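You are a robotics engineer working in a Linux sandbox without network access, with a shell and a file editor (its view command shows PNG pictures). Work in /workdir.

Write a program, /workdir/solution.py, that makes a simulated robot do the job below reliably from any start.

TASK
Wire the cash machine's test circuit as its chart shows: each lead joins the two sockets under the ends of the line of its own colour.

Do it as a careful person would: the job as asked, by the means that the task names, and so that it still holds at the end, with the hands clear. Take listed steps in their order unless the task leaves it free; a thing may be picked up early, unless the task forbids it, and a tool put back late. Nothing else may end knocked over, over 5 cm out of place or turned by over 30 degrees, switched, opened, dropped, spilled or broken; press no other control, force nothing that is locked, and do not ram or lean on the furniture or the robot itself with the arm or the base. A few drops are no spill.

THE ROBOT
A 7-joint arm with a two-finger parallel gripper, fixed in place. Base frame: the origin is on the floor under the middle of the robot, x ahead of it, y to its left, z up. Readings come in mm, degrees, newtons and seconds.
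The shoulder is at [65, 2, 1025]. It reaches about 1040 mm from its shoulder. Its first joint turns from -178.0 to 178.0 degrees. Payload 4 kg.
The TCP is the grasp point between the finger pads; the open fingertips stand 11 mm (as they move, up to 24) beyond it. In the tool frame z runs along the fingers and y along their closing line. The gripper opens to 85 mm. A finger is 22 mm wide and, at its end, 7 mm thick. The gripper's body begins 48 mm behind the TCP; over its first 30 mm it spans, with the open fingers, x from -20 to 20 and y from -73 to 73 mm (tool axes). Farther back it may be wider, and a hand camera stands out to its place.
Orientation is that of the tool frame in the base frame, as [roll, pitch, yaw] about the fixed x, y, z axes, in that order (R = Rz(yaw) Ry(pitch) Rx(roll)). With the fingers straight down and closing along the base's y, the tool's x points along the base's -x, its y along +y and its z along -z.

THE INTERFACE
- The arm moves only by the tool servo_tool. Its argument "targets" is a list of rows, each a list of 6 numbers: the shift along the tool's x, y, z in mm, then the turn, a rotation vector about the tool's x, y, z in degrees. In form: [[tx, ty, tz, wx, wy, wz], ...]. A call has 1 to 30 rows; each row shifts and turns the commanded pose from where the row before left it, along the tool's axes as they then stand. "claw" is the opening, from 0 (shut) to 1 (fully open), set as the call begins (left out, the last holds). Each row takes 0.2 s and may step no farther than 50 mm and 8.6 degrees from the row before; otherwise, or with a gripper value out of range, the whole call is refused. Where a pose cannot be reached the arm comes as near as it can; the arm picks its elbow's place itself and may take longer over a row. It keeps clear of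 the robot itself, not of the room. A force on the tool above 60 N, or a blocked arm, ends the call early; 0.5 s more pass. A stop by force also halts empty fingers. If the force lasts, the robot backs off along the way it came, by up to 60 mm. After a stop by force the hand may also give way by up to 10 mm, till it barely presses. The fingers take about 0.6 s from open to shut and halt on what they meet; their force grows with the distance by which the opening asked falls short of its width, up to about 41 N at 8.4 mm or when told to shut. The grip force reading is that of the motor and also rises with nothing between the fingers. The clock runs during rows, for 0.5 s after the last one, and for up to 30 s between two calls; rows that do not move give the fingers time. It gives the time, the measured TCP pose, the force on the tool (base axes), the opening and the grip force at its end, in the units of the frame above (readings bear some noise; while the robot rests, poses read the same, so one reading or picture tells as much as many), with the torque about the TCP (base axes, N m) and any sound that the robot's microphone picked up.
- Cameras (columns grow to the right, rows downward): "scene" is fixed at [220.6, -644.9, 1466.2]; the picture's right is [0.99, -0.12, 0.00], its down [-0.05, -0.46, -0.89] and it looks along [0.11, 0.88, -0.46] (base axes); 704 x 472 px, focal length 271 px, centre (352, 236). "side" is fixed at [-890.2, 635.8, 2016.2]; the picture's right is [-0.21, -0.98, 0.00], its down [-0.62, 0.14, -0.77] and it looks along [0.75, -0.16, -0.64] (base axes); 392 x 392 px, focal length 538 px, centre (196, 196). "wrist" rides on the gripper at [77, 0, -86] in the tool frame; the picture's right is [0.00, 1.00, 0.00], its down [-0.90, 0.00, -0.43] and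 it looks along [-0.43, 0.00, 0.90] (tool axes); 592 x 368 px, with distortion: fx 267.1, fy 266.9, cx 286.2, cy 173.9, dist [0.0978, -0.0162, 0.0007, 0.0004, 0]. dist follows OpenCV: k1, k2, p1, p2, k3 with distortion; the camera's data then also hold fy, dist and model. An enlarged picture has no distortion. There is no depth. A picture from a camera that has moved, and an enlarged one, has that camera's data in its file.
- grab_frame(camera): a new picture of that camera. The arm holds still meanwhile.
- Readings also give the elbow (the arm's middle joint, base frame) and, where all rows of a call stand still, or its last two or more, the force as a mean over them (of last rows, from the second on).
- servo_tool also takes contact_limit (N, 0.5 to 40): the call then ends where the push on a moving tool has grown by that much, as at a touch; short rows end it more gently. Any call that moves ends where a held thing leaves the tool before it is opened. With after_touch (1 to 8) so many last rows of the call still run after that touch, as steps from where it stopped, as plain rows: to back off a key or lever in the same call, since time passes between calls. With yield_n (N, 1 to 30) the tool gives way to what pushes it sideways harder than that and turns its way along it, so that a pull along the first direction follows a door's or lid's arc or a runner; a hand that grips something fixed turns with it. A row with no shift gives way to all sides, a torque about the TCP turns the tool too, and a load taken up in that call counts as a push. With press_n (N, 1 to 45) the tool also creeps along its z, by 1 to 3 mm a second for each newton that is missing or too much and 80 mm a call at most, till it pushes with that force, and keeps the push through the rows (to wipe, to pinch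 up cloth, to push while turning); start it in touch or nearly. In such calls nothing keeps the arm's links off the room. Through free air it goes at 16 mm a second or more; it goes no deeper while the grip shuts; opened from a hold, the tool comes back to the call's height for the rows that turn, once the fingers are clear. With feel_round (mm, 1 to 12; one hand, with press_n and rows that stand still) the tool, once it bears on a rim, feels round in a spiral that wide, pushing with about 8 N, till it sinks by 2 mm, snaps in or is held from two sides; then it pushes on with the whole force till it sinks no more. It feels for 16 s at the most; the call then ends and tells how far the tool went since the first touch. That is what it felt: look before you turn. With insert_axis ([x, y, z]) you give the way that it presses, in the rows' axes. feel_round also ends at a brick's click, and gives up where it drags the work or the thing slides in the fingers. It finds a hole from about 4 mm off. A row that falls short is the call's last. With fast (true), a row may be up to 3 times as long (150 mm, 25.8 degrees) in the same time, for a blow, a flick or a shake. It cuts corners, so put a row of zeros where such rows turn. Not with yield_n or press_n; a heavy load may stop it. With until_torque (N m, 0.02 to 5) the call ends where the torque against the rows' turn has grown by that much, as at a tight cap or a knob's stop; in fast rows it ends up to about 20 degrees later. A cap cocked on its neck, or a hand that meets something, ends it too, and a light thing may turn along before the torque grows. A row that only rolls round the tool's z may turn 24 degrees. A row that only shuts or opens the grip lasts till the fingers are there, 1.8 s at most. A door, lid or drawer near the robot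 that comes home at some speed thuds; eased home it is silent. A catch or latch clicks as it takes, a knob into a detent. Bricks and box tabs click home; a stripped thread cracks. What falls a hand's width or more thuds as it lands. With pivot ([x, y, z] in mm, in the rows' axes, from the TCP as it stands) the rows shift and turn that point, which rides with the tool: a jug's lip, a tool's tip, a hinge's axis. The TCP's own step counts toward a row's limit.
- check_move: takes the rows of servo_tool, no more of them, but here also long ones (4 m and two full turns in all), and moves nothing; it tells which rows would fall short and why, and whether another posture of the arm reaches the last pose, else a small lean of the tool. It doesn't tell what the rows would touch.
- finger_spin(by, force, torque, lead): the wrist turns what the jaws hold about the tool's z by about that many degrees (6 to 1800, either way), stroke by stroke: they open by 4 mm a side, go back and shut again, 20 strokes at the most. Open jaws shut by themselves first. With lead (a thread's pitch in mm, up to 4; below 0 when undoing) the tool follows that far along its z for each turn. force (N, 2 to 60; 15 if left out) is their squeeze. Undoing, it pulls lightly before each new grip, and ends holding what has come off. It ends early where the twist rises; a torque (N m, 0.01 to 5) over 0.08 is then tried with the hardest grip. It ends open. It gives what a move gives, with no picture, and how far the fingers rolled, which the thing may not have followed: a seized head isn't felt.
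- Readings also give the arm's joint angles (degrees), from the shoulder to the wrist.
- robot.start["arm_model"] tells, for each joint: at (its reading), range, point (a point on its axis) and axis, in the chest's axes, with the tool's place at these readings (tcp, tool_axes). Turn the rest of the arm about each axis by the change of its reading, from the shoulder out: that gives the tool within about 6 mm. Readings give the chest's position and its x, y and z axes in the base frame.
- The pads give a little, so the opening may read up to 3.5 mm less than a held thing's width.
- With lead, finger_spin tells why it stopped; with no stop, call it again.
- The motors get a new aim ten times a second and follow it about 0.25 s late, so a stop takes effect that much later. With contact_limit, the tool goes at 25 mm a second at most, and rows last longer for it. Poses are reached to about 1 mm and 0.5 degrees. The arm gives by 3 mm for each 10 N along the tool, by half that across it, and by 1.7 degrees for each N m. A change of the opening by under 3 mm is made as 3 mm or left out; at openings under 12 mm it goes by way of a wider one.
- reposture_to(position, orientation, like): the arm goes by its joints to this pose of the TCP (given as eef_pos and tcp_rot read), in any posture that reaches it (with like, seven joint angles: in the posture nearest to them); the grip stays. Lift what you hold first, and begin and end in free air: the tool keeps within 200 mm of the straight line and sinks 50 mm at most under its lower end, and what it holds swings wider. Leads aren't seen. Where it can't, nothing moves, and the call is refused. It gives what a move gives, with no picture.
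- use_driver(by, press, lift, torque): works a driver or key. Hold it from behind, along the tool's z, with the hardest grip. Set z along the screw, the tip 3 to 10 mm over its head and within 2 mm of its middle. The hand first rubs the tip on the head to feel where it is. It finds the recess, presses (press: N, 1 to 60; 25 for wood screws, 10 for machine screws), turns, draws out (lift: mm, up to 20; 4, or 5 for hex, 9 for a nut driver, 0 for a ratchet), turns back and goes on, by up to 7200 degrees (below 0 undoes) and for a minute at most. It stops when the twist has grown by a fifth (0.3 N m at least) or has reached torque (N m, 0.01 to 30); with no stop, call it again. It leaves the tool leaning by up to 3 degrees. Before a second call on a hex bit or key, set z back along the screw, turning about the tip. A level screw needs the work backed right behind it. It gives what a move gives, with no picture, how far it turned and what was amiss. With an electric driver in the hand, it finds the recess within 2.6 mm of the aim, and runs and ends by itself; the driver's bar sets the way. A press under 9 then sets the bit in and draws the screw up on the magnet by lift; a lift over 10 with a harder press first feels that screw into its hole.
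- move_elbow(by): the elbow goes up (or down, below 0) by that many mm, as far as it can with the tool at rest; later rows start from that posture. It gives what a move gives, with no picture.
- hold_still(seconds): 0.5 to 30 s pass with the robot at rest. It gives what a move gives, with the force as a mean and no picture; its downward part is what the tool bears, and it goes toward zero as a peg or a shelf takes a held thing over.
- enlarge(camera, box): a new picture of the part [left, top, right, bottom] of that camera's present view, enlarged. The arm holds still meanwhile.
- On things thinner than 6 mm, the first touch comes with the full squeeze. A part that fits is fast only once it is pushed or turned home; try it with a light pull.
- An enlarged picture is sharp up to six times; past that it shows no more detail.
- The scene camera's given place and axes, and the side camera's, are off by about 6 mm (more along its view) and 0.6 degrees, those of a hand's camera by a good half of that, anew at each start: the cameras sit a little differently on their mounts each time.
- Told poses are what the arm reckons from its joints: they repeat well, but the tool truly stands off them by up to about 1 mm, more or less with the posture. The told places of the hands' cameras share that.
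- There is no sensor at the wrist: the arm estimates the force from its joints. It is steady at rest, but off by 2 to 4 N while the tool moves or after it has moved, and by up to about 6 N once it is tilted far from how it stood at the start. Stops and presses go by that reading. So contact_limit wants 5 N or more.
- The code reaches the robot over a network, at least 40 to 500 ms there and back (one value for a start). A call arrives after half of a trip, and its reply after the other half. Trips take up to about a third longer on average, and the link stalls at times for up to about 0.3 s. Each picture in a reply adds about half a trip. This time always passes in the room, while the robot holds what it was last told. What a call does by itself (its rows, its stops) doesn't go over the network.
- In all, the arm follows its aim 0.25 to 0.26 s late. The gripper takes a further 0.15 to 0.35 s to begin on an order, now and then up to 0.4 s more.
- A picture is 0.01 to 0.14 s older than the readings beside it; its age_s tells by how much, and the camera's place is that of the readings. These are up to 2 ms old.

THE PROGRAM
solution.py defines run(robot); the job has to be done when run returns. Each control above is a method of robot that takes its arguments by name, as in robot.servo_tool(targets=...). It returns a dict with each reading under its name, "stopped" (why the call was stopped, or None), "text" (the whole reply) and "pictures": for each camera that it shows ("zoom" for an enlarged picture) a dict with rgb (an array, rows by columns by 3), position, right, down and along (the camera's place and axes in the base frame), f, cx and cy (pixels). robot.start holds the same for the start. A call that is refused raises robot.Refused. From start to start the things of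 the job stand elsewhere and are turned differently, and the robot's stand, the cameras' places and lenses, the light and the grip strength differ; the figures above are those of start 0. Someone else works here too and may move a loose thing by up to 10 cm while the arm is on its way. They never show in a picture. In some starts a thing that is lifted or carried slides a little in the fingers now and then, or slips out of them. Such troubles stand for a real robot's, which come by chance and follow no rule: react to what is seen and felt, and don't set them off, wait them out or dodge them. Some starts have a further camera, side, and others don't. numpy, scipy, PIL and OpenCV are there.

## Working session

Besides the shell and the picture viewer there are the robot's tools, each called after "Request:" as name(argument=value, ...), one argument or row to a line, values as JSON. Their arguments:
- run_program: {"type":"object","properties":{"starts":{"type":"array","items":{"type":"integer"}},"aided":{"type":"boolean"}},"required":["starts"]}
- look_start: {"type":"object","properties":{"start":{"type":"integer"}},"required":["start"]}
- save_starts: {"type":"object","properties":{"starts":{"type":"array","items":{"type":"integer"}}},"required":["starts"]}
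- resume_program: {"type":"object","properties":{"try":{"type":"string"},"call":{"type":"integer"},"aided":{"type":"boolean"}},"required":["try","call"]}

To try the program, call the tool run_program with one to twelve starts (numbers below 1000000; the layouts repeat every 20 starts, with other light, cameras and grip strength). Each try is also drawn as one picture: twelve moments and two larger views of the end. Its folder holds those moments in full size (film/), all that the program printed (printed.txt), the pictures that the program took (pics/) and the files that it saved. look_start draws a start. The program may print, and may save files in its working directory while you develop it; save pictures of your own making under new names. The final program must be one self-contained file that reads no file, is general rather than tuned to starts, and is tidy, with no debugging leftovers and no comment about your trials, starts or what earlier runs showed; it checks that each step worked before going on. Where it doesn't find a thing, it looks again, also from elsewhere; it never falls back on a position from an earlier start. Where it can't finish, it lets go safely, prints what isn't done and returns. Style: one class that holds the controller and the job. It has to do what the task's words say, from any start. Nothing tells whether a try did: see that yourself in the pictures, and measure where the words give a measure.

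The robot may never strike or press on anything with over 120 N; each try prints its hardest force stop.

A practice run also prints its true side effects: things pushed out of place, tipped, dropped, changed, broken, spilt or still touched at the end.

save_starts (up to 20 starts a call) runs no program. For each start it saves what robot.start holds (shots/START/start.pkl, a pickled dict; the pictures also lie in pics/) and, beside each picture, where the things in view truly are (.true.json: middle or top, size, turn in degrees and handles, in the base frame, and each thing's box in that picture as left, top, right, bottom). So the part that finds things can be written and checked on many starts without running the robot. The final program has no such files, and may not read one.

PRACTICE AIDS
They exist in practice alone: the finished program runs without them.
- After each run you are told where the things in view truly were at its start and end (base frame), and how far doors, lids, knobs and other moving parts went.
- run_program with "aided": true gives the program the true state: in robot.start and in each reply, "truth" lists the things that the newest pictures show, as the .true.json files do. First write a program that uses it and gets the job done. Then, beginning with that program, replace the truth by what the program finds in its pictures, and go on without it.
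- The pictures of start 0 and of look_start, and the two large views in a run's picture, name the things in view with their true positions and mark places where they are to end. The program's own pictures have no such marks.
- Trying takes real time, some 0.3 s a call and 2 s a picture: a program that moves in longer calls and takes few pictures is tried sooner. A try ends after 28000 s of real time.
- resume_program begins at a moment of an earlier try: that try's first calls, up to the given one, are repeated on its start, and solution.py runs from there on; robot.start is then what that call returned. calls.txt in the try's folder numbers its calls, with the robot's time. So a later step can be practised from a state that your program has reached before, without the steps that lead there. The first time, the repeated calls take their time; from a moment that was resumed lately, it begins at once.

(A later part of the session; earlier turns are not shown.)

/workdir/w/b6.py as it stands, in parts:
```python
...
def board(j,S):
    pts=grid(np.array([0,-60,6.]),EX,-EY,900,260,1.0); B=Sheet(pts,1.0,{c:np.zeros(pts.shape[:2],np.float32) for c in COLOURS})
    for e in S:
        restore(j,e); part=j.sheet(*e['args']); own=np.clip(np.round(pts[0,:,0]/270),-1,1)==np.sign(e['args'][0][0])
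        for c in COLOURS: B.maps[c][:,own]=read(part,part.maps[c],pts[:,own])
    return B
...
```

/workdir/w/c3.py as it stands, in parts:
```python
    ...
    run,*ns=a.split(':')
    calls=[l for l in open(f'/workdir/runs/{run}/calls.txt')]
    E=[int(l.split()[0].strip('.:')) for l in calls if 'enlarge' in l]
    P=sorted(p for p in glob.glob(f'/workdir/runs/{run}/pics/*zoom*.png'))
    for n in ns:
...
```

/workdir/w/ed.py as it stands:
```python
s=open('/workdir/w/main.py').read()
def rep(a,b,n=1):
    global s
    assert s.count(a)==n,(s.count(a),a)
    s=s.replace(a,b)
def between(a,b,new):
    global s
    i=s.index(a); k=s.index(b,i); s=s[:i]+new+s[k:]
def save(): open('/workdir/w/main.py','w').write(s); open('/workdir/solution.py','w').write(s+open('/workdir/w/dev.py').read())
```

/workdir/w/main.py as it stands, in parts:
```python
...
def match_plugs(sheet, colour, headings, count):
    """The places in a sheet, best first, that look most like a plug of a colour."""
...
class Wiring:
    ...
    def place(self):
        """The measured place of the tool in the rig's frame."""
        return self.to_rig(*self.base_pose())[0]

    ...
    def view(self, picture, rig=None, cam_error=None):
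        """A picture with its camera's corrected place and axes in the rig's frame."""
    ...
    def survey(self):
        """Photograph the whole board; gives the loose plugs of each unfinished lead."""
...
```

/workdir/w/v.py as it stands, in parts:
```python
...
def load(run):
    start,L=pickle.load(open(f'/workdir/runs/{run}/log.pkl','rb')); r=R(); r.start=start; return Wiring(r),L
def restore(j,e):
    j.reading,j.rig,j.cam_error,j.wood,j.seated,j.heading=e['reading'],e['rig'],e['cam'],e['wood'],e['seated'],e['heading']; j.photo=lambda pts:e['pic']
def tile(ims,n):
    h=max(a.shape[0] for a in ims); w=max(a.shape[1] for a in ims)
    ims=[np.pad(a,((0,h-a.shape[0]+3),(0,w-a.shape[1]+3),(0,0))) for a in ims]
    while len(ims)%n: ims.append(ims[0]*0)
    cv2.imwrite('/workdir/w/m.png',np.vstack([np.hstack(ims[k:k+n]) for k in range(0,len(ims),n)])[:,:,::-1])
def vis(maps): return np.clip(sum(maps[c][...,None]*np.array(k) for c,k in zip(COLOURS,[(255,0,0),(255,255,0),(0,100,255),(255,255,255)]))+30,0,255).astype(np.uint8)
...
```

Request:
run_program(
  starts=[110,111,112,113,114,115,116,117,118,119],
)

```text
start 110: the program ran to its end; ended at 680 s after 468 calls; force stops 0; side effects: none; picture: runs/024_start110/film.png
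truly, at the start (base frame, mm): red lead middle [520.0, 46.0, 758.0]; red plug middle [455.0, 125.0, 762.0], turned 26.0 degrees; red plug middle [498.0, 145.0, 762.0], turned 26.0 degrees; yellow lead middle [72.0, 452.0, 759.0]; yellow plug middle [147.0, 383.0, 762.0], turned 61.0 degrees; yellow plug middle [171.0, 424.0, 763.0], turned 58.0 degrees; black lead middle [159.0, 428.0, 758.0]; black plug middle [202.0, 336.0, 762.0], turned 39.0 degrees; black plug middle [240.0, 366.0, 762.0], turned 39.0 degrees; blue lead middle [641.0, -1.0, 758.0]; blue plug middle [573.0, 74.0, 762.0], turned 29.0 degrees; blue plug middle [615.0, 97.0, 762.0], turned 29.0 degrees
truly, at the end (base frame, mm): red lead middle [254.0, 280.0, 768.0]; red plug middle [287.0, 383.0, 786.0], turned -44.0 degrees; red plug middle [355.0, 315.0, 786.0], turned -37.0 degrees; yellow lead middle [309.0, 232.0, 768.0]; yellow plug middle [423.0, 247.0, 786.0], turned 137.0 degrees; yellow plug middle [321.0, 349.0, 786.0], turned 136.0 degrees; black lead middle [374.0, 166.0, 769.0]; black plug middle [490.0, 179.0, 786.0], turned 138.0 degrees; black plug middle [389.0, 281.0, 786.0], turned 136.0 degrees; blue lead middle [423.0, 112.0, 769.0]; blue plug middle [457.0, 213.0, 786.0], turned -44.0 degrees; blue plug middle [524.0, 145.0, 786.0], turned -43.0 degrees
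Done: all eight plugs are in their sockets.

start 111: the program ran to its end; ended at 1005 s after 552 calls; force stops 0; side effects: none; picture: runs/024_start111/film.png
truly, at the start (base frame, mm): red lead middle [671.0, 149.0, 758.0]; red plug middle [590.0, 211.0, 762.0], turned 39.0 degrees; red plug middle [627.0, 240.0, 762.0], turned 39.0 degrees; yellow lead middle [261.0, 487.0, 758.0]; yellow plug middle [337.0, 421.0, 762.0], turned 63.0 degrees; yellow plug middle [360.0, 463.0, 762.0], turned 63.0 degrees; black lead middle [279.0, 621.0, 758.0]; black plug middle [332.0, 534.0, 762.0], turned 45.0 degrees; black plug middle [366.0, 568.0, 762.0], turned 45.0 degrees; blue lead middle [759.0, 84.0, 759.0]; blue plug middle [682.0, 151.0, 763.0], turned 32.0 degrees; blue plug middle [721.0, 178.0, 762.0], turned 36.0 degrees
truly, at the end (base frame, mm): red lead middle [363.0, 384.0, 768.0]; red plug middle [393.0, 489.0, 786.0], turned -43.0 degrees; red plug middle [461.0, 421.0, 786.0], turned -43.0 degrees; yellow lead middle [413.0, 339.0, 768.0]; yellow plug middle [528.0, 353.0, 786.0], turned 138.0 degrees; yellow plug middle [427.0, 455.0, 786.0], turned 137.0 degrees; black lead middle [477.0, 276.0, 772.0]; black plug middle [596.0, 285.0, 786.0], turned 137.0 degrees; black plug middle [495.0, 387.0, 786.0], turned 136.0 degrees; blue lead middle [529.0, 246.0, 772.0]; blue plug middle [562.0, 319.0, 786.0], turned -43.0 degrees; blue plug middle [630.0, 251.0, 786.0], turned -43.0 degrees
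Done: all eight plugs are in their sockets.

start 112: the program ran to its end; ended at 1055 s after 728 calls; force stops 0; side effects: none; picture: runs/024_start112/film.png
truly, at the start (base frame, mm): red lead middle [643.0, -69.0, 758.0]; red plug middle [551.0, -23.0, 762.0], turned 50.0 degrees; red plug middle [583.0, 13.0, 762.0], turned 50.0 degrees; yellow lead middle [236.0, 410.0, 758.0]; yellow plug middle [280.0, 318.0, 762.0], turned 39.0 degrees; yellow plug middle [317.0, 349.0, 762.0], turned 39.0 degrees; black lead middle [209.0, 488.0, 760.0]; black plug middle [253.0, 398.0, 762.0], turned 39.0 degrees; black plug middle [291.0, 427.0, 762.0], turned 40.0 degrees; blue lead middle [732.0, -26.0, 758.0]; blue plug middle [638.0, 14.0, 762.0], turned 54.0 degrees; blue plug middle [667.0, 52.0, 762.0], turned 54.0 degrees
truly, at the end (base frame, mm): red lead middle [308.0, 240.0, 788.0]; red plug middle [322.0, 347.0, 786.0], turned -45.0 degrees; red plug middle [390.0, 280.0, 786.0], turned -40.0 degrees; yellow lead middle [345.0, 197.0, 775.0]; yellow plug middle [458.0, 212.0, 786.0], turned 138.0 degrees; yellow plug middle [356.0, 313.0, 786.0], turned 135.0 degrees; black lead middle [408.0, 131.0, 772.0]; black plug middle [526.0, 144.0, 786.0], turned 135.0 degrees; black plug middle [424.0, 246.0, 786.0], turned 135.0 degrees; blue lead middle [456.0, 79.0, 768.0]; blue plug middle [492.0, 178.0, 786.0], turned -45.0 degrees; blue plug middle [560.0, 110.0, 786.0], turned -45.0 degrees
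Done: all eight plugs are in their sockets.

start 113: the program ran to its end; ended at 760 s after 491 calls; force stops 0; side effects: none; picture: runs/024_start113/film.png
truly, at the start (base frame, mm): red lead middle [680.0, 214.0, 759.0]; red plug middle [585.0, 244.0, 762.0], turned 63.0 degrees; red plug middle [607.0, 287.0, 762.0], turned 63.0 degrees; yellow lead middle [318.0, 545.0, 758.0]; yellow plug middle [391.0, 475.0, 762.0], turned 60.0 degrees; yellow plug middle [415.0, 516.0, 762.0], turned 60.0 degrees; black lead middle [238.0, 611.0, 759.0]; black plug middle [307.0, 536.0, 763.0], turned 53.0 degrees; black plug middle [334.0, 576.0, 762.0], turned 56.0 degrees; blue lead middle [757.0, 161.0, 758.0]; blue plug middle [667.0, 207.0, 762.0], turned 49.0 degrees; blue plug middle [698.0, 243.0, 762.0], turned 49.0 degrees
truly, at the end (base frame, mm): red lead middle [393.0, 424.0, 768.0]; red plug middle [428.0, 524.0, 786.0], turned -43.0 degrees; red plug middle [496.0, 456.0, 786.0], turned -38.0 degrees; yellow lead middle [448.0, 374.0, 769.0]; yellow plug middle [564.0, 388.0, 786.0], turned 138.0 degrees; yellow plug middle [462.0, 490.0, 786.0], turned 137.0 degrees; black lead middle [515.0, 308.0, 768.0]; black plug middle [632.0, 320.0, 786.0], turned 137.0 degrees; black plug middle [530.0, 422.0, 786.0], turned 138.0 degrees; blue lead middle [564.0, 253.0, 768.0]; blue plug middle [598.0, 354.0, 786.0], turned -43.0 degrees; blue plug middle [666.0, 286.0, 786.0], turned -37.0 degrees
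Done: all eight plugs are in their sockets.

start 114: the program ran to its end; ended at 808 s after 548 calls; force stops 0; side effects: none; picture: runs/024_start114/film.png
truly, at the start (base frame, mm): red lead middle [670.0, 79.0, 758.0]; red plug middle [583.0, 132.0, 762.0], turned 45.0 degrees; red plug middle [617.0, 166.0, 762.0], turned 45.0 degrees; yellow lead middle [322.0, 447.0, 758.0]; yellow plug middle [346.0, 360.0, 762.0], turned 11.0 degrees; yellow plug middle [393.0, 370.0, 762.0], turned 11.0 degrees; black lead middle [300.0, 566.0, 758.0]; black plug middle [330.0, 469.0, 762.0], turned 31.0 degrees; black plug middle [372.0, 493.0, 762.0], turned 31.0 degrees; blue lead middle [768.0, 50.0, 758.0]; blue plug middle [690.0, 115.0, 762.0], turned 37.0 degrees; blue plug middle [728.0, 143.0, 762.0], turned 37.0 degrees
truly, at the end (base frame, mm): red lead middle [361.0, 315.0, 768.0]; red plug middle [393.0, 418.0, 786.0], turned -43.0 degrees; red plug middle [461.0, 350.0, 786.0], turned -38.0 degrees; yellow lead middle [441.0, 271.0, 772.0]; yellow plug middle [529.0, 282.0, 786.0], turned 137.0 degrees; yellow plug middle [427.0, 384.0, 786.0], turned 137.0 degrees; black lead middle [481.0, 201.0, 768.0]; black plug middle [596.0, 214.0, 786.0], turned 137.0 degrees; black plug middle [495.0, 316.0, 786.0], turned 136.0 degrees; blue lead middle [529.0, 146.0, 768.0]; blue plug middle [563.0, 248.0, 786.0], turned -42.0 degrees; blue plug middle [630.0, 180.0, 786.0], turned -36.0 degrees
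Done: all eight plugs are in their sockets.

start 115: the program ran to its end; ended at 802 s after 480 calls; force stops 0; side effects: none; picture: runs/024_start115/film.png
truly, at the start (base frame, mm): red lead middle [533.0, 143.0, 764.0]; red plug middle [448.0, 177.0, 762.0], turned 70.0 degrees; red plug middle [465.0, 222.0, 762.0], turned 70.0 degrees; yellow lead middle [141.0, 507.0, 758.0]; yellow plug middle [186.0, 416.0, 762.0], turned 40.0 degrees; yellow plug middle [223.0, 446.0, 762.0], turned 40.0 degrees; black lead middle [157.0, 619.0, 758.0]; black plug middle [194.0, 524.0, 762.0], turned 35.0 degrees; black plug middle [234.0, 551.0, 762.0], turned 35.0 degrees; blue lead middle [563.0, 55.0, 758.0]; blue plug middle [512.0, 143.0, 762.0], turned 16.0 degrees; blue plug middle [558.0, 156.0, 762.0], turned 16.0 degrees
truly, at the end (base frame, mm): red lead middle [245.0, 362.0, 771.0]; red plug middle [287.0, 453.0, 786.0], turned -43.0 degrees; red plug middle [355.0, 386.0, 786.0], turned -42.0 degrees; yellow lead middle [307.0, 304.0, 768.0]; yellow plug middle [423.0, 318.0, 786.0], turned 138.0 degrees; yellow plug middle [321.0, 419.0, 786.0], turned 138.0 degrees; black lead middle [374.0, 237.0, 769.0]; black plug middle [490.0, 250.0, 786.0], turned 136.0 degrees; black plug middle [389.0, 352.0, 786.0], turned 135.0 degrees; blue lead middle [421.0, 184.0, 769.0]; blue plug middle [457.0, 284.0, 786.0], turned -43.0 degrees; blue plug middle [524.0, 216.0, 786.0], turned 132.0 degrees
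Done: all eight plugs are in their sockets.

start 116: the program ran to its end; ended at 712 s after 500 calls; force stops 0; side effects: none; picture: runs/024_start116/film.png
truly, at the start (base frame, mm): red lead middle [603.0, 109.0, 758.0]; red plug middle [540.0, 189.0, 762.0], turned 24.0 degrees; red plug middle [584.0, 208.0, 762.0], turned 24.0 degrees; yellow lead middle [238.0, 425.0, 758.0]; yellow plug middle [322.0, 367.0, 762.0], turned 69.0 degrees; yellow plug middle [339.0, 412.0, 762.0], turned 69.0 degrees; black lead middle [254.0, 589.0, 758.0]; black plug middle [275.0, 489.0, 762.0], turned 25.0 degrees; black plug middle [318.0, 509.0, 762.0], turned 25.0 degrees; blue lead middle [728.0, 79.0, 758.0]; blue plug middle [646.0, 139.0, 762.0], turned 40.0 degrees; blue plug middle [683.0, 170.0, 762.0], turned 40.0 degrees
truly, at the end (base frame, mm): red lead middle [325.0, 351.0, 768.0]; red plug middle [357.0, 454.0, 786.0], turned -43.0 degrees; red plug middle [425.0, 386.0, 786.0], turned -39.0 degrees; yellow lead middle [379.0, 304.0, 768.0]; yellow plug middle [493.0, 318.0, 786.0], turned 137.0 degrees; yellow plug middle [391.0, 420.0, 786.0], turned 137.0 degrees; black lead middle [444.0, 237.0, 769.0]; black plug middle [561.0, 250.0, 786.0], turned 137.0 degrees; black plug middle [459.0, 352.0, 786.0], turned 137.0 degrees; blue lead middle [493.0, 182.0, 768.0]; blue plug middle [527.0, 284.0, 786.0], turned -43.0 degrees; blue plug middle [595.0, 216.0, 786.0], turned -35.0 degrees
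Done: all eight plugs are in their sockets.

start 117: the program ran to its end; ended at 909 s after 596 calls; force stops 0; side effects: none; picture: runs/024_start117/film.png
truly, at the start (base frame, mm): red lead middle [580.0, -15.0, 758.0]; red plug middle [494.0, 39.0, 762.0], turned 44.0 degrees; red plug middle [529.0, 73.0, 762.0], turned 44.0 degrees; yellow lead middle [73.0, 460.0, 758.0]; yellow plug middle [143.0, 387.0, 762.0], turned 57.0 degrees; yellow plug middle [169.0, 427.0, 762.0], turned 57.0 degrees; black lead middle [226.0, 386.0, 758.0]; black plug middle [297.0, 310.0, 762.0], turned 81.0 degrees; black plug middle [305.0, 357.0, 762.0], turned 81.0 degrees; blue lead middle [691.0, 30.0, 758.0]; blue plug middle [598.0, 71.0, 762.0], turned 52.0 degrees; blue plug middle [627.0, 109.0, 762.0], turned 52.0 degrees
truly, at the end (base frame, mm): red lead middle [253.0, 281.0, 768.0]; red plug middle [287.0, 383.0, 786.0], turned -43.0 degrees; red plug middle [355.0, 315.0, 786.0], turned -40.0 degrees; yellow lead middle [310.0, 231.0, 769.0]; yellow plug middle [423.0, 247.0, 786.0], turned 136.0 degrees; yellow plug middle [321.0, 349.0, 786.0], turned 137.0 degrees; black lead middle [366.0, 179.0, 770.0]; black plug middle [490.0, 179.0, 786.0], turned 136.0 degrees; black plug middle [389.0, 281.0, 786.0], turned 135.0 degrees; blue lead middle [423.0, 112.0, 768.0]; blue plug middle [456.0, 213.0, 786.0], turned -44.0 degrees; blue plug middle [524.0, 145.0, 786.0], turned -43.0 degrees
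Done: all eight plugs are in their sockets.

start 118: the program ran to its end; ended at 782 s after 506 calls; force stops 0; side effects: none; picture: runs/024_start118/film.png
truly, at the start (base frame, mm): red lead middle [641.0, 78.0, 758.0]; red plug middle [600.0, 171.0, 762.0], turned 10.0 degrees; red plug middle [647.0, 179.0, 762.0], turned 10.0 degrees; yellow lead middle [360.0, 381.0, 758.0]; yellow plug middle [431.0, 308.0, 762.0], turned 58.0 degrees; yellow plug middle [456.0, 349.0, 762.0], turned 58.0 degrees; black lead middle [349.0, 513.0, 758.0]; black plug middle [384.0, 418.0, 762.0], turned 34.0 degrees; black plug middle [424.0, 444.0, 762.0], turned 34.0 degrees; blue lead middle [797.0, 44.0, 758.0]; blue plug middle [734.0, 124.0, 762.0], turned 24.0 degrees; blue plug middle [778.0, 144.0, 762.0], turned 24.0 degrees
truly, at the end (base frame, mm): red lead middle [431.0, 316.0, 768.0]; red plug middle [463.0, 418.0, 786.0], turned -43.0 degrees; red plug middle [531.0, 350.0, 786.0], turned -35.0 degrees; yellow lead middle [484.0, 268.0, 768.0]; yellow plug middle [599.0, 282.0, 786.0], turned 137.0 degrees; yellow plug middle [497.0, 384.0, 786.0], turned 138.0 degrees; black lead middle [551.0, 201.0, 768.0]; black plug middle [667.0, 214.0, 786.0], turned 138.0 degrees; black plug middle [565.0, 316.0, 786.0], turned 137.0 degrees; blue lead middle [600.0, 147.0, 768.0]; blue plug middle [633.0, 248.0, 786.0], turned -42.0 degrees; blue plug middle [701.0, 180.0, 786.0], turned -41.0 degrees
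Done: all eight plugs are in their sockets.

start 119: the program ran to its end; ended at 750 s after 465 calls; force stops 0; side effects: none; picture: runs/024_start119/film.png
truly, at the start (base frame, mm): red lead middle [757.0, 15.0, 758.0]; red plug middle [674.0, 73.0, 762.0], turned 41.0 degrees; red plug middle [710.0, 105.0, 762.0], turned 41.0 degrees; yellow lead middle [340.0, 517.0, 758.0]; yellow plug middle [356.0, 417.0, 762.0], turned 23.0 degrees; yellow plug middle [400.0, 435.0, 762.0], turned 21.0 degrees; black lead middle [310.0, 585.0, 760.0]; black plug middle [364.0, 501.0, 762.0], turned 42.0 degrees; black plug middle [390.0, 525.0, 762.0], turned 41.0 degrees; blue lead middle [721.0, 123.0, 758.0]; blue plug middle [619.0, 121.0, 762.0], turned 46.0 degrees; blue plug middle [653.0, 155.0, 762.0], turned 46.0 degrees
truly, at the end (base frame, mm): red lead middle [391.0, 356.0, 768.0]; red plug middle [428.0, 453.0, 786.0], turned -42.0 degrees; red plug middle [496.0, 386.0, 786.0], turned -40.0 degrees; yellow lead middle [448.0, 303.0, 770.0]; yellow plug middle [564.0, 318.0, 786.0], turned 137.0 degrees; yellow plug middle [462.0, 419.0, 786.0], turned 136.0 degrees; black lead middle [514.0, 238.0, 769.0]; black plug middle [632.0, 250.0, 786.0], turned 136.0 degrees; black plug middle [530.0, 352.0, 786.0], turned 136.0 degrees; blue lead middle [593.0, 171.0, 769.0]; blue plug middle [598.0, 284.0, 786.0], turned -42.0 degrees; blue plug middle [666.0, 216.0, 786.0], turned -43.0 degrees
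Done: all eight plugs are in their sockets.
```

```bash
cd /workdir/runs && sed -n 1,6p 024_start112/calls.txt | cut -c1-220; ls 024_start112 024_start112/film; cat 024_start112/printed.txt; python3 - <<'E'
import cv2,glob,numpy as np
ims=[]
for d in sorted(glob.glob('02[34]_start*')):
    im=cv2.imread(d+'/film.png')[600:,640:]
    im=cv2.resize(im,(400,250),interpolation=cv2.INTER_AREA); cv2.putText(im,d[9:],(5,240),0,.7,(0,255,0),2); ims.append(im)
cv2.imwrite('/workdir/w/ends.png',np.vstack([np.hstack(ims[k:k+4]) for k in range(0,20,4)]))
E
for d in 02[34]_start*; do echo -n "$d: "; awk '{print $4}' $d/calls.txt | sort | uniq -c | tr -s ' \n' ' '; echo; done
```

```text
1 17.7 s reposture_to
2 19.8 s move_elbow
3 20.7 s servo_tool
4 22.1 s servo_tool
5 22.1 s enlarge
6 23.3 s servo_tool
024_start112:
calls.txt
film
film.png
pics
printed.txt
solution.py

024_start112/film:
00_0s.png
01_48s.png
02_81s.png
03_132s.png
04_190s.png
05_274s.png
06_342s.png
07_472s.png
08_652s.png
09_809s.png
10_945s.png
11_1055s.png
Done: all eight plugs are in their sockets.
023_start100:  94 enlarge 4 move_elbow 1 reposture_to 437 servo_tool 
023_start101:  82 enlarge 3 move_elbow 1 reposture_to 381 servo_tool 
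023_start102:  86 enlarge 4 move_elbow 1 reposture_to 426 servo_tool 
023_start103:  87 enlarge 7 move_elbow 1 reposture_to 416 servo_tool 
023_start104:  82 enlarge 4 move_elbow 1 reposture_to 382 servo_tool 
023_start105:  82 enlarge 7 move_elbow 1 reposture_to 380 servo_tool 
023_start106:  82 enlarge 5 move_elbow 1 reposture_to 380 servo_tool 
023_start107:  87 enlarge 5 move_elbow 1 reposture_to 421 servo_tool 
023_start108:  82 enlarge 5 move_elbow 1 reposture_to 382 servo_tool 
023_start109:  93 enlarge 6 move_elbow 1 reposture_to 442 servo_tool 
024_start110:  82 enlarge 2 move_elbow 1 reposture_to 383 servo_tool 
024_start111:  94 enlarge 5 move_elbow 1 reposture_to 452 servo_tool 
024_start112:  132 enlarge 8 move_elbow 1 reposture_to 586 servo_tool 
024_start113:  86 enlarge 3 move_elbow 1 reposture_to 401 servo_tool 
024_start114:  92 enlarge 5 move_elbow 1 reposture_to 449 servo_tool 
024_start115:  86 enlarge 3 move_elbow 1 reposture_to 390 servo_tool 
024_start116:  87 enlarge 6 move_elbow 1 reposture_to 406 servo_tool 
024_start117:  99 enlarge 2 move_elbow 1 reposture_to 494 servo_tool 
024_start118:  87 enlarge 4 move_elbow 1 reposture_to 414 servo_tool 
024_start119:  78 enlarge 5 move_elbow 1 reposture_to 381 servo_tool 
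```

View /workdir/w/ends.png

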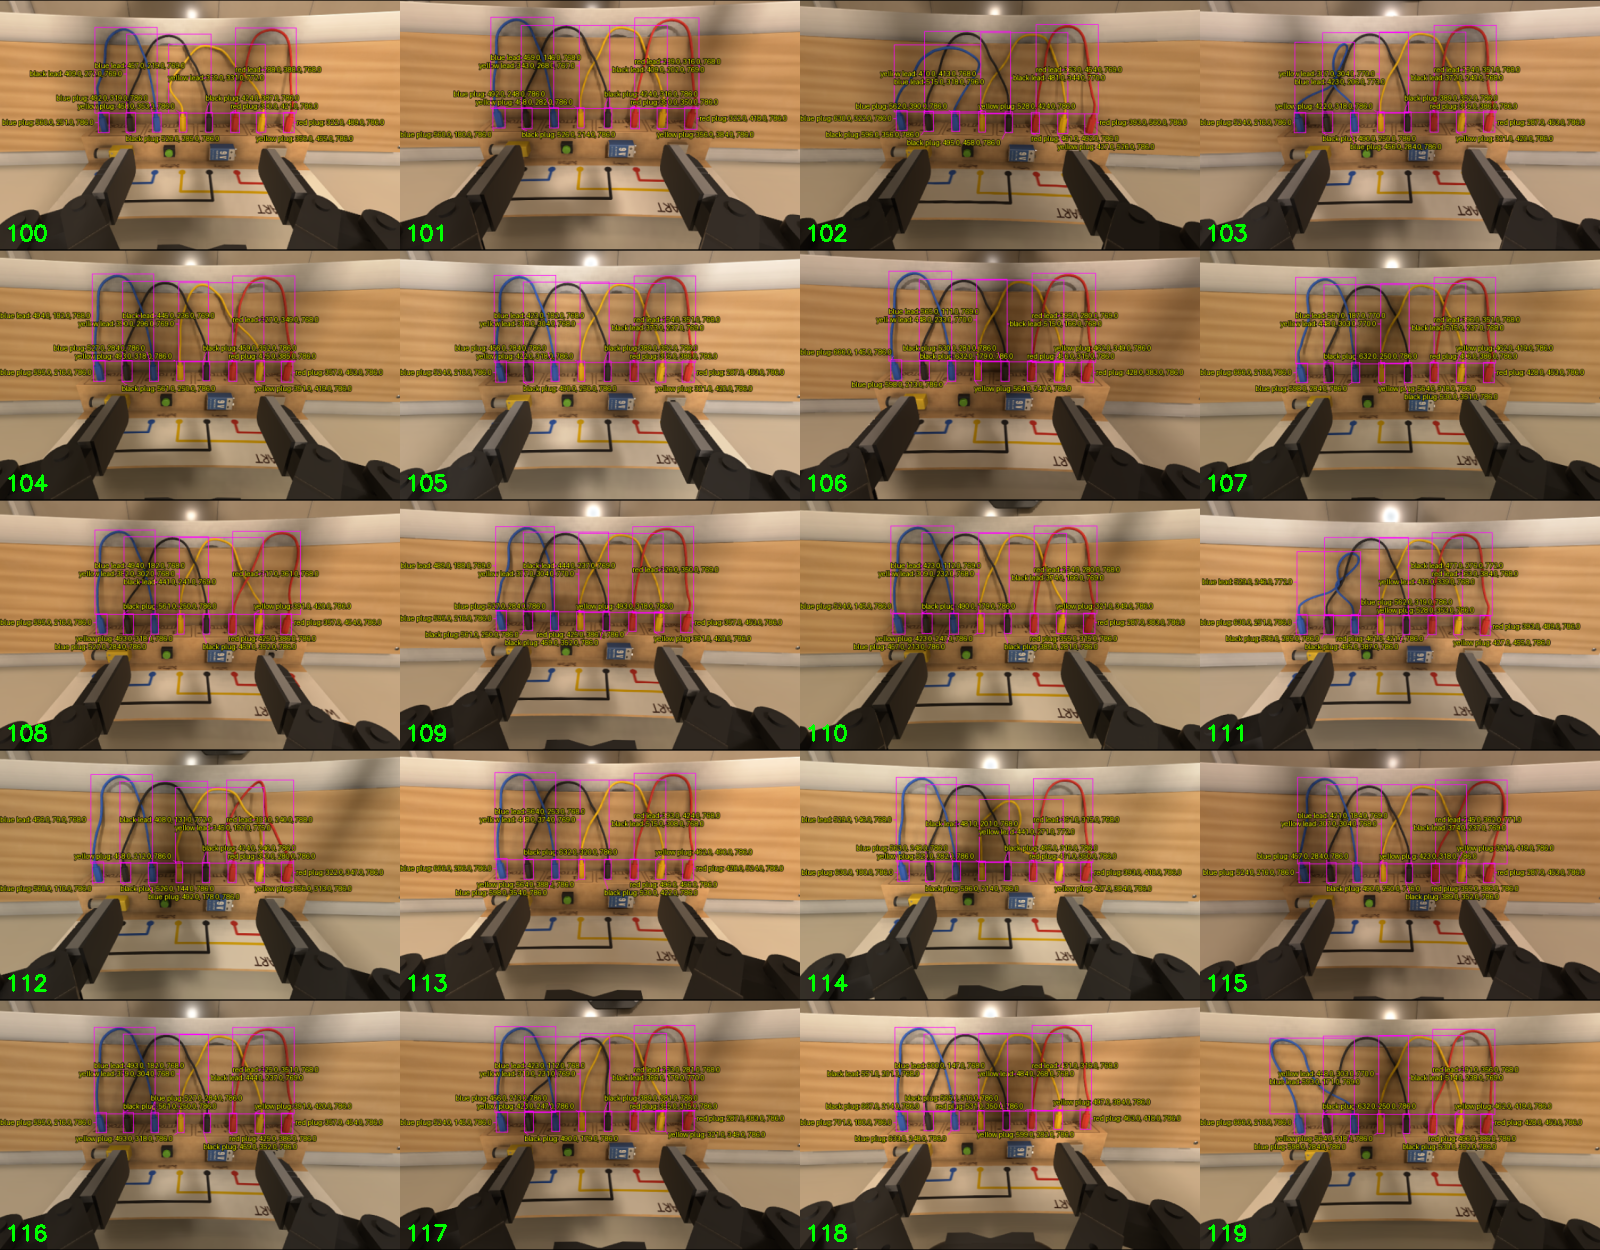

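```bash
cd /workdir/runs && python3 - <<'E'
import cv2,glob,numpy as np
def sheet(run,a,b,out):
    calls=[l.split() for l in open(run+'/calls.txt')]
    E=[(int(c[0]),c[1]) for c in calls if c[3]=='enlarge']
    P=sorted(glob.glob(run+'/pics/*zoom*.png'))
    ims=[]
    for (n,t),p in list(zip(E,P))[a:b]:
        im=cv2.resize(cv2.imread(p)[::-1,::-1],(190,118),interpolation=cv2.INTER_AREA); cv2.putText(im,'%d'%n,(3,14),0,.45,(0,255,0),1); ims.append(im)
    while len(ims)%10: ims.append(ims[0]*0)
    cv2.imwrite(out,np.vstack([np.hstack(ims[k:k+10]) for k in range(0,len(ims),10)]))
sheet('024_start112',13,123,'/workdir/w/s112.png')
sheet('024_start117',13,93,'/workdir/w/s117.png')
E
```

```text
(no output)
```

View /workdir/w/s112.png

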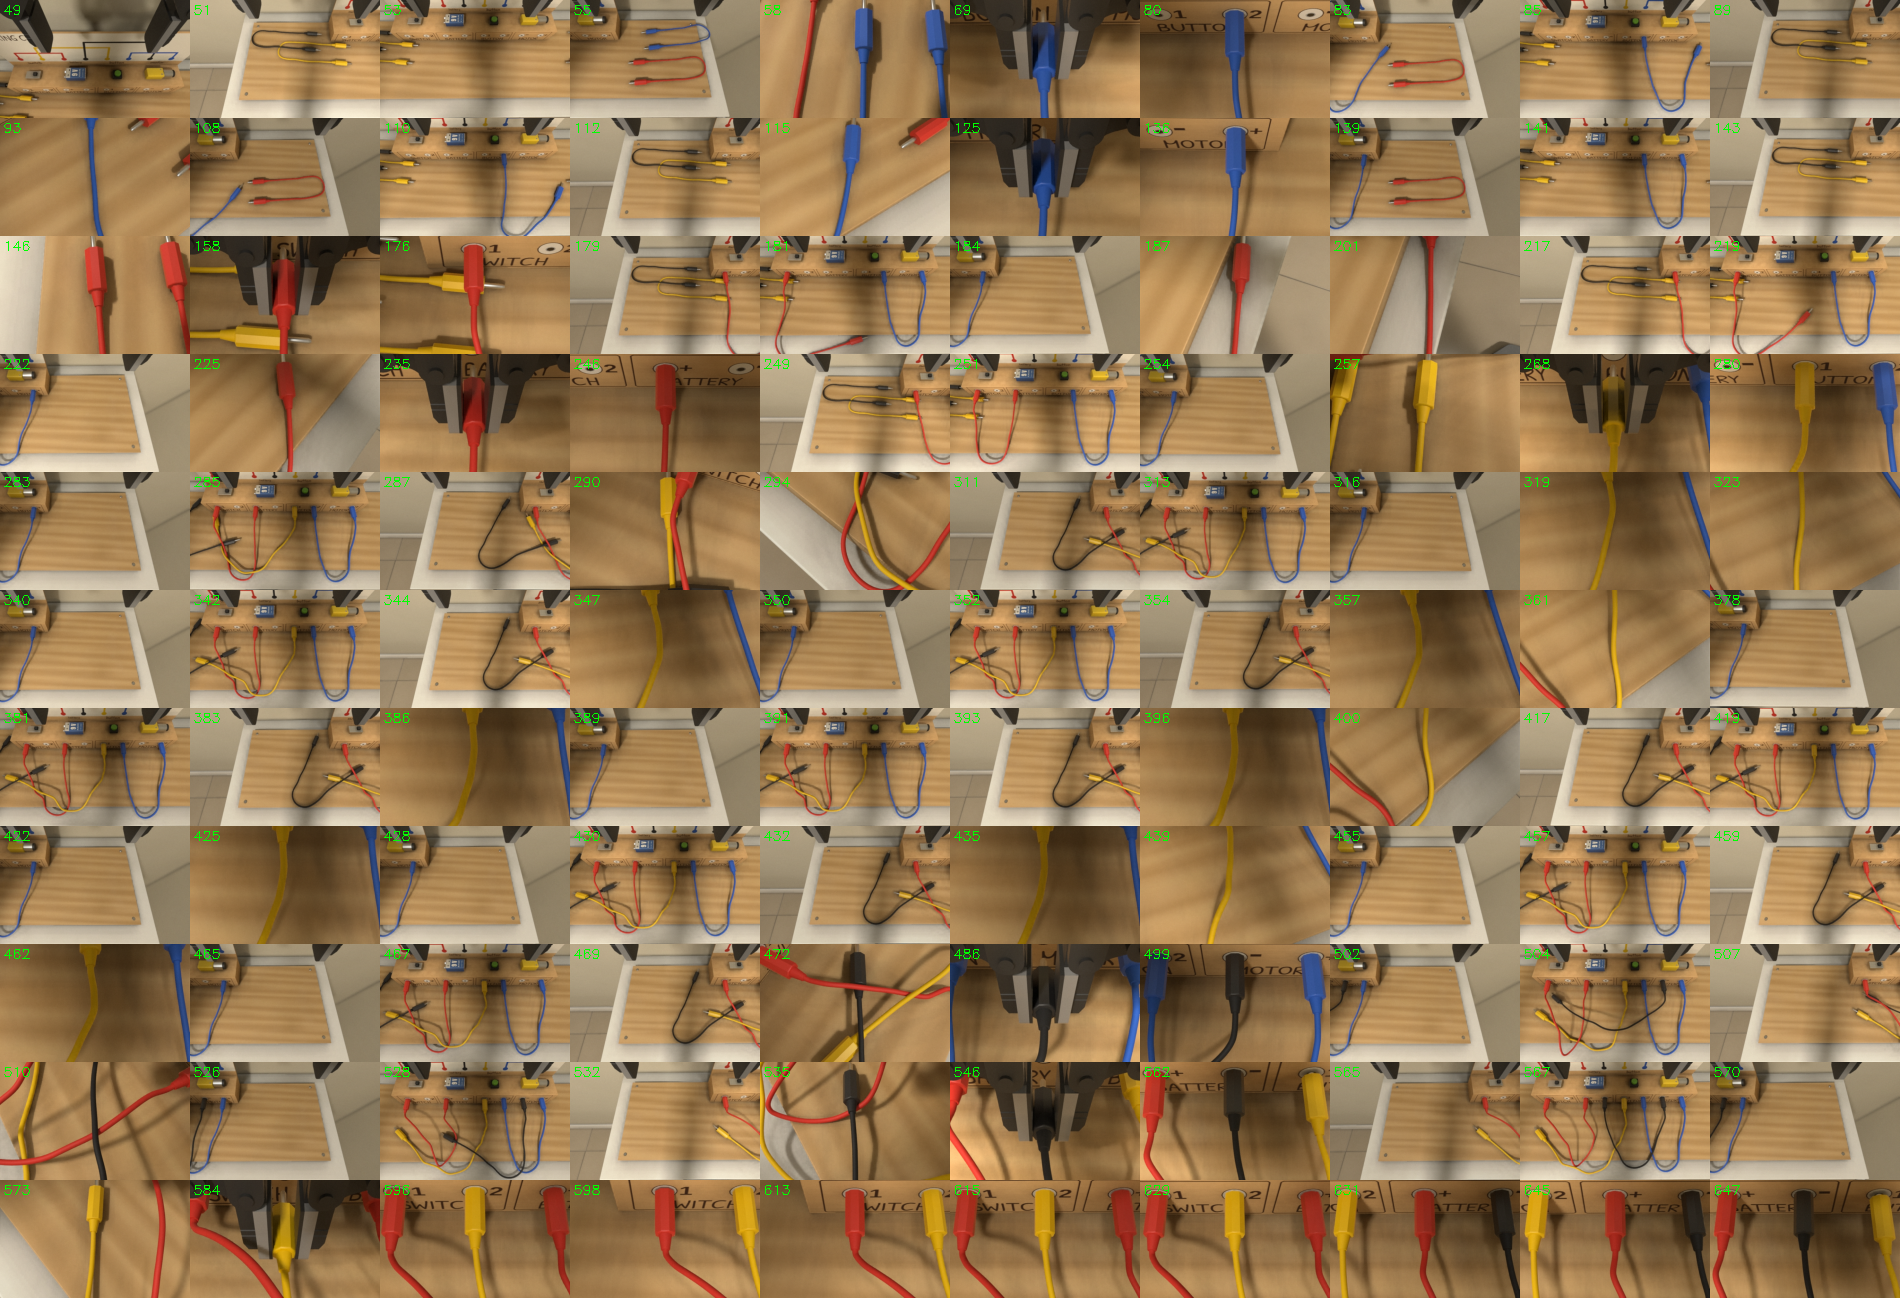

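View /workdir/w/s117.png

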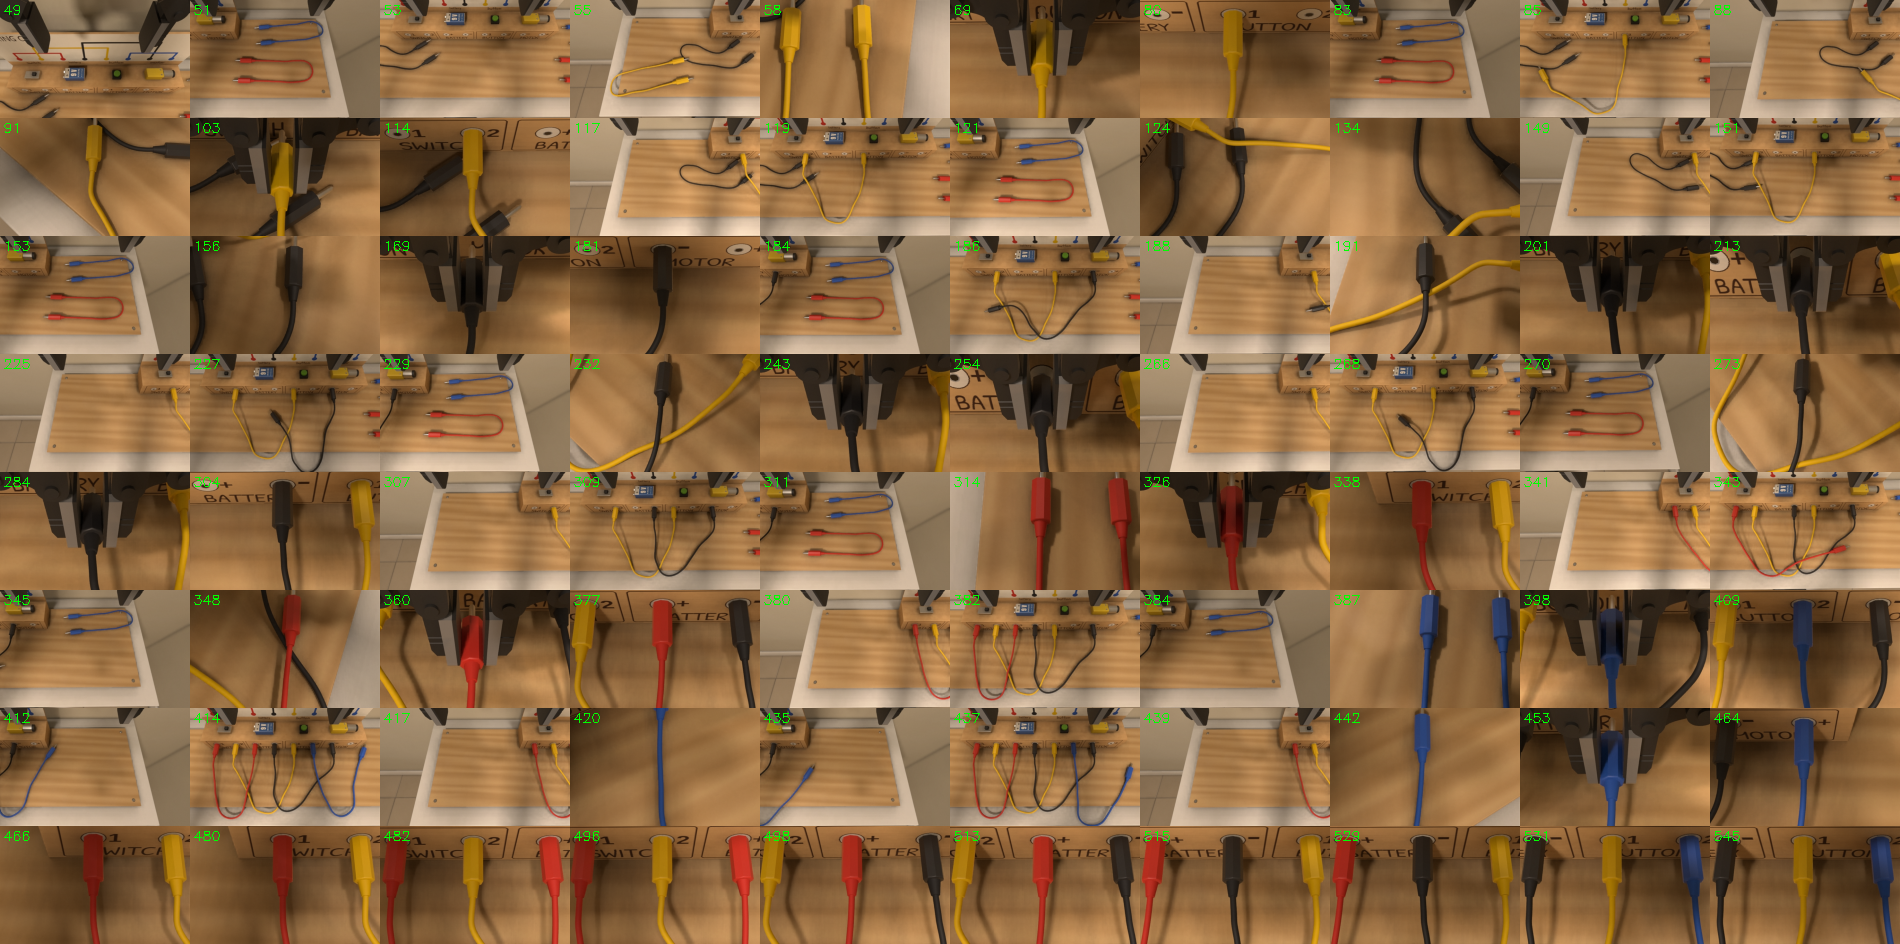

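```bash
cd /workdir/w && cp main.py main_v5.py && python3 -c "
from ed import *
save()" && cat v.py | head -50
```

```text
"""python3 v.py RUN [from to]: mosaics of the surveys;  python3 v.py RUN pics a b : raw pictures with call numbers a..b"""
import sys,pickle; sys.path.insert(0,'/workdir/w')
from main import *
np.set_printoptions(suppress=True,linewidth=200)
class R: pass
def load(run):
    start,L=pickle.load(open(f'/workdir/runs/{run}/log.pkl','rb')); r=R(); r.start=start; return Wiring(r),L
def restore(j,e):
    j.reading,j.rig,j.cam_error,j.wood,j.seated,j.heading=e['reading'],e['rig'],e['cam'],e['wood'],e['seated'],e['heading']; j.photo=lambda pts:e['pic']
def tile(ims,n):
    h=max(a.shape[0] for a in ims); w=max(a.shape[1] for a in ims)
    ims=[np.pad(a,((0,h-a.shape[0]+3),(0,w-a.shape[1]+3),(0,0))) for a in ims]
    while len(ims)%n: ims.append(ims[0]*0)
    cv2.imwrite('/workdir/w/m.png',np.vstack([np.hstack(ims[k:k+n]) for k in range(0,len(ims),n)])[:,:,::-1])
def vis(maps): return np.clip(sum(maps[c][...,None]*np.array(k) for c,k in zip(COLOURS,[(255,0,0),(255,255,0),(0,100,255),(255,255,255)]))+30,0,255).astype(np.uint8)
def mosaics(j,L,a=0,b=9999,maps=False):
    S=[e for e in L if 'survey' in e['who'][:3]]; ims=[]
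    G=grid(np.array([0,-70,6.]),EX,-EY,920,280,1.0)
    for k in range(0,len(S)-2,3):
        if not a<=S[k+2]['n']<=b: continue
        out=np.zeros(G.shape,np.uint8)
        for e in S[k:k+3]:
            restore(j,e); x=270*np.sign(e['args'][0][0]); own=np.clip(np.round(G[0,:,0]/270),-1,1)*270==x
            if maps: sh=j.sheet(*e['args']); out[:,own]=read(sh,vis(sh.maps),G[:,own])
            else: out[:,own]=sample(e['pic']['rgb'],project(j.view(e['pic']),G[:,own]))
        cv2.putText(out,'#%d'%e['n'],(5,22),0,.7,(0,255,0),2); ims.append(out)
    return ims
if __name__=='__main__':
    j,L=load(sys.argv[1]); A=sys.argv[2:]
    if A and A[0]=='pics':
        ims=[]
        for e in L:
            if int(A[1])<=e['n']<=int(A[2]) and 'survey' not in e['who'][:3]:
                a=cv2.resize(e['pic']['rgb'][::-1,::-1],(444,276),interpolation=cv2.INTER_AREA); cv2.putText(a,'#%d %s'%(e['n'],e['who'][0][:7]+' '+e['who'][2][:7]),(5,18),0,.55,(0,255,0),2); ims.append(a)
        tile(ims,4)
    else: tile(mosaics(j,L,*map(int,A)),2)
```

Request:
run_program(
  starts=[112,117],
)

```text
start 112: the program ran to its end; ended at 726 s after 493 calls; force stops 0; side effects: none; picture: runs/025_start112/film.png
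truly, at the start (base frame, mm): red lead middle [643.0, -69.0, 758.0]; red plug middle [551.0, -23.0, 762.0], turned 50.0 degrees; red plug middle [583.0, 13.0, 762.0], turned 50.0 degrees; yellow lead middle [236.0, 410.0, 758.0]; yellow plug middle [280.0, 318.0, 762.0], turned 39.0 degrees; yellow plug middle [317.0, 349.0, 762.0], turned 39.0 degrees; black lead middle [209.0, 488.0, 760.0]; black plug middle [253.0, 398.0, 762.0], turned 39.0 degrees; black plug middle [291.0, 427.0, 762.0], turned 40.0 degrees; blue lead middle [732.0, -26.0, 758.0]; blue plug middle [638.0, 14.0, 762.0], turned 54.0 degrees; blue plug middle [667.0, 52.0, 762.0], turned 54.0 degrees
truly, at the end (base frame, mm): red lead middle [290.0, 245.0, 768.0]; red plug middle [322.0, 347.0, 786.0], turned -43.0 degrees; red plug middle [390.0, 279.0, 786.0], turned -25.0 degrees; yellow lead middle [342.0, 197.0, 770.0]; yellow plug middle [458.0, 212.0, 786.0], turned 136.0 degrees; yellow plug middle [356.0, 313.0, 786.0], turned 136.0 degrees; black lead middle [408.0, 131.0, 769.0]; black plug middle [526.0, 144.0, 786.0], turned 137.0 degrees; black plug middle [424.0, 246.0, 786.0], turned 136.0 degrees; blue lead middle [454.0, 82.0, 768.0]; blue plug middle [492.0, 178.0, 786.0], turned -44.0 degrees; blue plug middle [560.0, 110.0, 786.0], turned -45.0 degrees
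Done: all eight plugs are in their sockets.
seated 8 red yel red bla yel blu bla blu  {'take_plug': '8/8', 'free': '2/2', 'plug_in': '8/8', 'push_home': '8/16', 'check_socket': '16/16'} snaps 8 feel 0 cpu 22

start 117: the program ran to its end; ended at 746 s after 500 calls; force stops 0; side effects: none; picture: runs/025_start117/film.png
truly, at the start (base frame, mm): red lead middle [580.0, -15.0, 758.0]; red plug middle [494.0, 39.0, 762.0], turned 44.0 degrees; red plug middle [529.0, 73.0, 762.0], turned 44.0 degrees; yellow lead middle [73.0, 460.0, 758.0]; yellow plug middle [143.0, 387.0, 762.0], turned 57.0 degrees; yellow plug middle [169.0, 427.0, 762.0], turned 57.0 degrees; black lead middle [226.0, 386.0, 758.0]; black plug middle [297.0, 310.0, 762.0], turned 81.0 degrees; black plug middle [305.0, 357.0, 762.0], turned 81.0 degrees; blue lead middle [691.0, 30.0, 758.0]; blue plug middle [598.0, 71.0, 762.0], turned 52.0 degrees; blue plug middle [627.0, 109.0, 762.0], turned 52.0 degrees
truly, at the end (base frame, mm): red lead middle [253.0, 281.0, 769.0]; red plug middle [287.0, 383.0, 786.0], turned -43.0 degrees; red plug middle [355.0, 315.0, 786.0], turned -40.0 degrees; yellow lead middle [307.0, 233.0, 770.0]; yellow plug middle [422.0, 247.0, 786.0], turned 136.0 degrees; yellow plug middle [321.0, 349.0, 786.0], turned 136.0 degrees; black lead middle [366.0, 179.0, 769.0]; black plug middle [490.0, 179.0, 786.0], turned 137.0 degrees; black plug middle [389.0, 281.0, 786.0], turned 136.0 degrees; blue lead middle [423.0, 112.0, 768.0]; blue plug middle [456.0, 213.0, 786.0], turned -44.0 degrees; blue plug middle [524.0, 145.0, 786.0], turned -43.0 degrees
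Done: all eight plugs are in their sockets.
seated 8 red yel red bla yel blu bla blu  {'take_plug': '8/8', 'free': '2/2', 'plug_in': '8/8', 'push_home': '8/16', 'check_socket': '16/16'} snaps 8 feel 0 cpu 21
```

```bash
cd /workdir/w && cat ../runs/024_start112/pics/$(ls ../runs/024_start112/pics | grep zoom.json | sed -n 30p) | cut -c1-600; cat > rp.py <<'E'
import sys,json,glob
from v import *
def loadraw(run):
    calls=[l.split() for l in open(f'/workdir/runs/{run}/calls.txt')]
    E=[int(c[0]) for c in calls if c[3]=='enlarge']
    P=sorted(glob.glob(f'/workdir/runs/{run}/pics/*zoom*.png'))
    out={}
    for n,p in zip(E,P):
        d=json.load(open(p[:-3]+'json')); d['rgb']=cv2.imread(p)[:,:,::-1].copy(); out[n]=d
    return out
def replay(j,L,pics,ns,seated):
    S=[e for e in L if 'survey' in e['who'][:3]][3:9]
    byx={int(np.sign(e['args'][0][0])):e for e in S}
    P={}
    e=S[0]; restore(j,e)
    for n in ns:
        x=j.view(pics[n])['at'][0]; P[int(np.round(x/270))]=pics[n]
    def fly(place,h,opening):
        k=int(np.sign(place[0])); restore(j,byx[k]); j.seated=set(seated); j.photo=lambda pts:P[k]; return True
    j.fly=fly; j.raise_elbow=lambda:None; j.seated=set(seated)
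    j.chart=['red','yellow','red','black','yellow','blue','black','blue']
    return j.survey()
if __name__=='__main__':
    j,L=load('025_start112'); pics=loadraw('024_start112'); ims=[]
    for ns in ((311,313,316),(340,342,344),(455,457,459)):
        f=replay(j,L,pics,ns,{0,2,4,5,7})
        print(ns,[(round(p.score,2),p.at.round(),p.heading) for p in match_plugs(j.board,'yellow',np.arange(0,360,10),3)])
        ims.append(cv2.resize(vis(j.board.maps)[:,150:600],None,fx=1.4,fy=1.4))
        ims.append(cv2.resize(pics[ns[1]]['rgb'][::-1,::-1],(630,392)))
    tile(ims,2)
E
python3 rp.py
```

```text
{"position": [498.5, 49.0, 966.3], "right": [-0.7125, 0.7017, -0.0041], "down": [0.6311, 0.6433, 0.4335], "along": [0.3068, 0.3063, -0.9011], "f": 979.3, "cx": 305.6, "cy": 289.6, "age_s": 0.036}
(311, 313, 316) [(0.86, array([ 23., -40.,   6.]), np.int64(-10)), (0.72, array([-195.,  -81.,    6.]), np.int64(70)), (0.68, array([ 19., -72.,   6.]), np.int64(170))]
(340, 342, 344) [(0.81, array([ 27., -39.,   6.]), np.int64(-10)), (0.7, array([-195.,  -81.,    6.]), np.int64(70)), (0.69, array([ 21., -71.,   6.]), np.int64(170))]
(455, 457, 459) [(0.8, array([ 27., -37.,   6.]), np.int64(0)), (0.69, array([-195.,  -81.,    6.]), np.int64(70)), (0.65, array([ 24., -73.,   6.]), np.int64(170))]
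```

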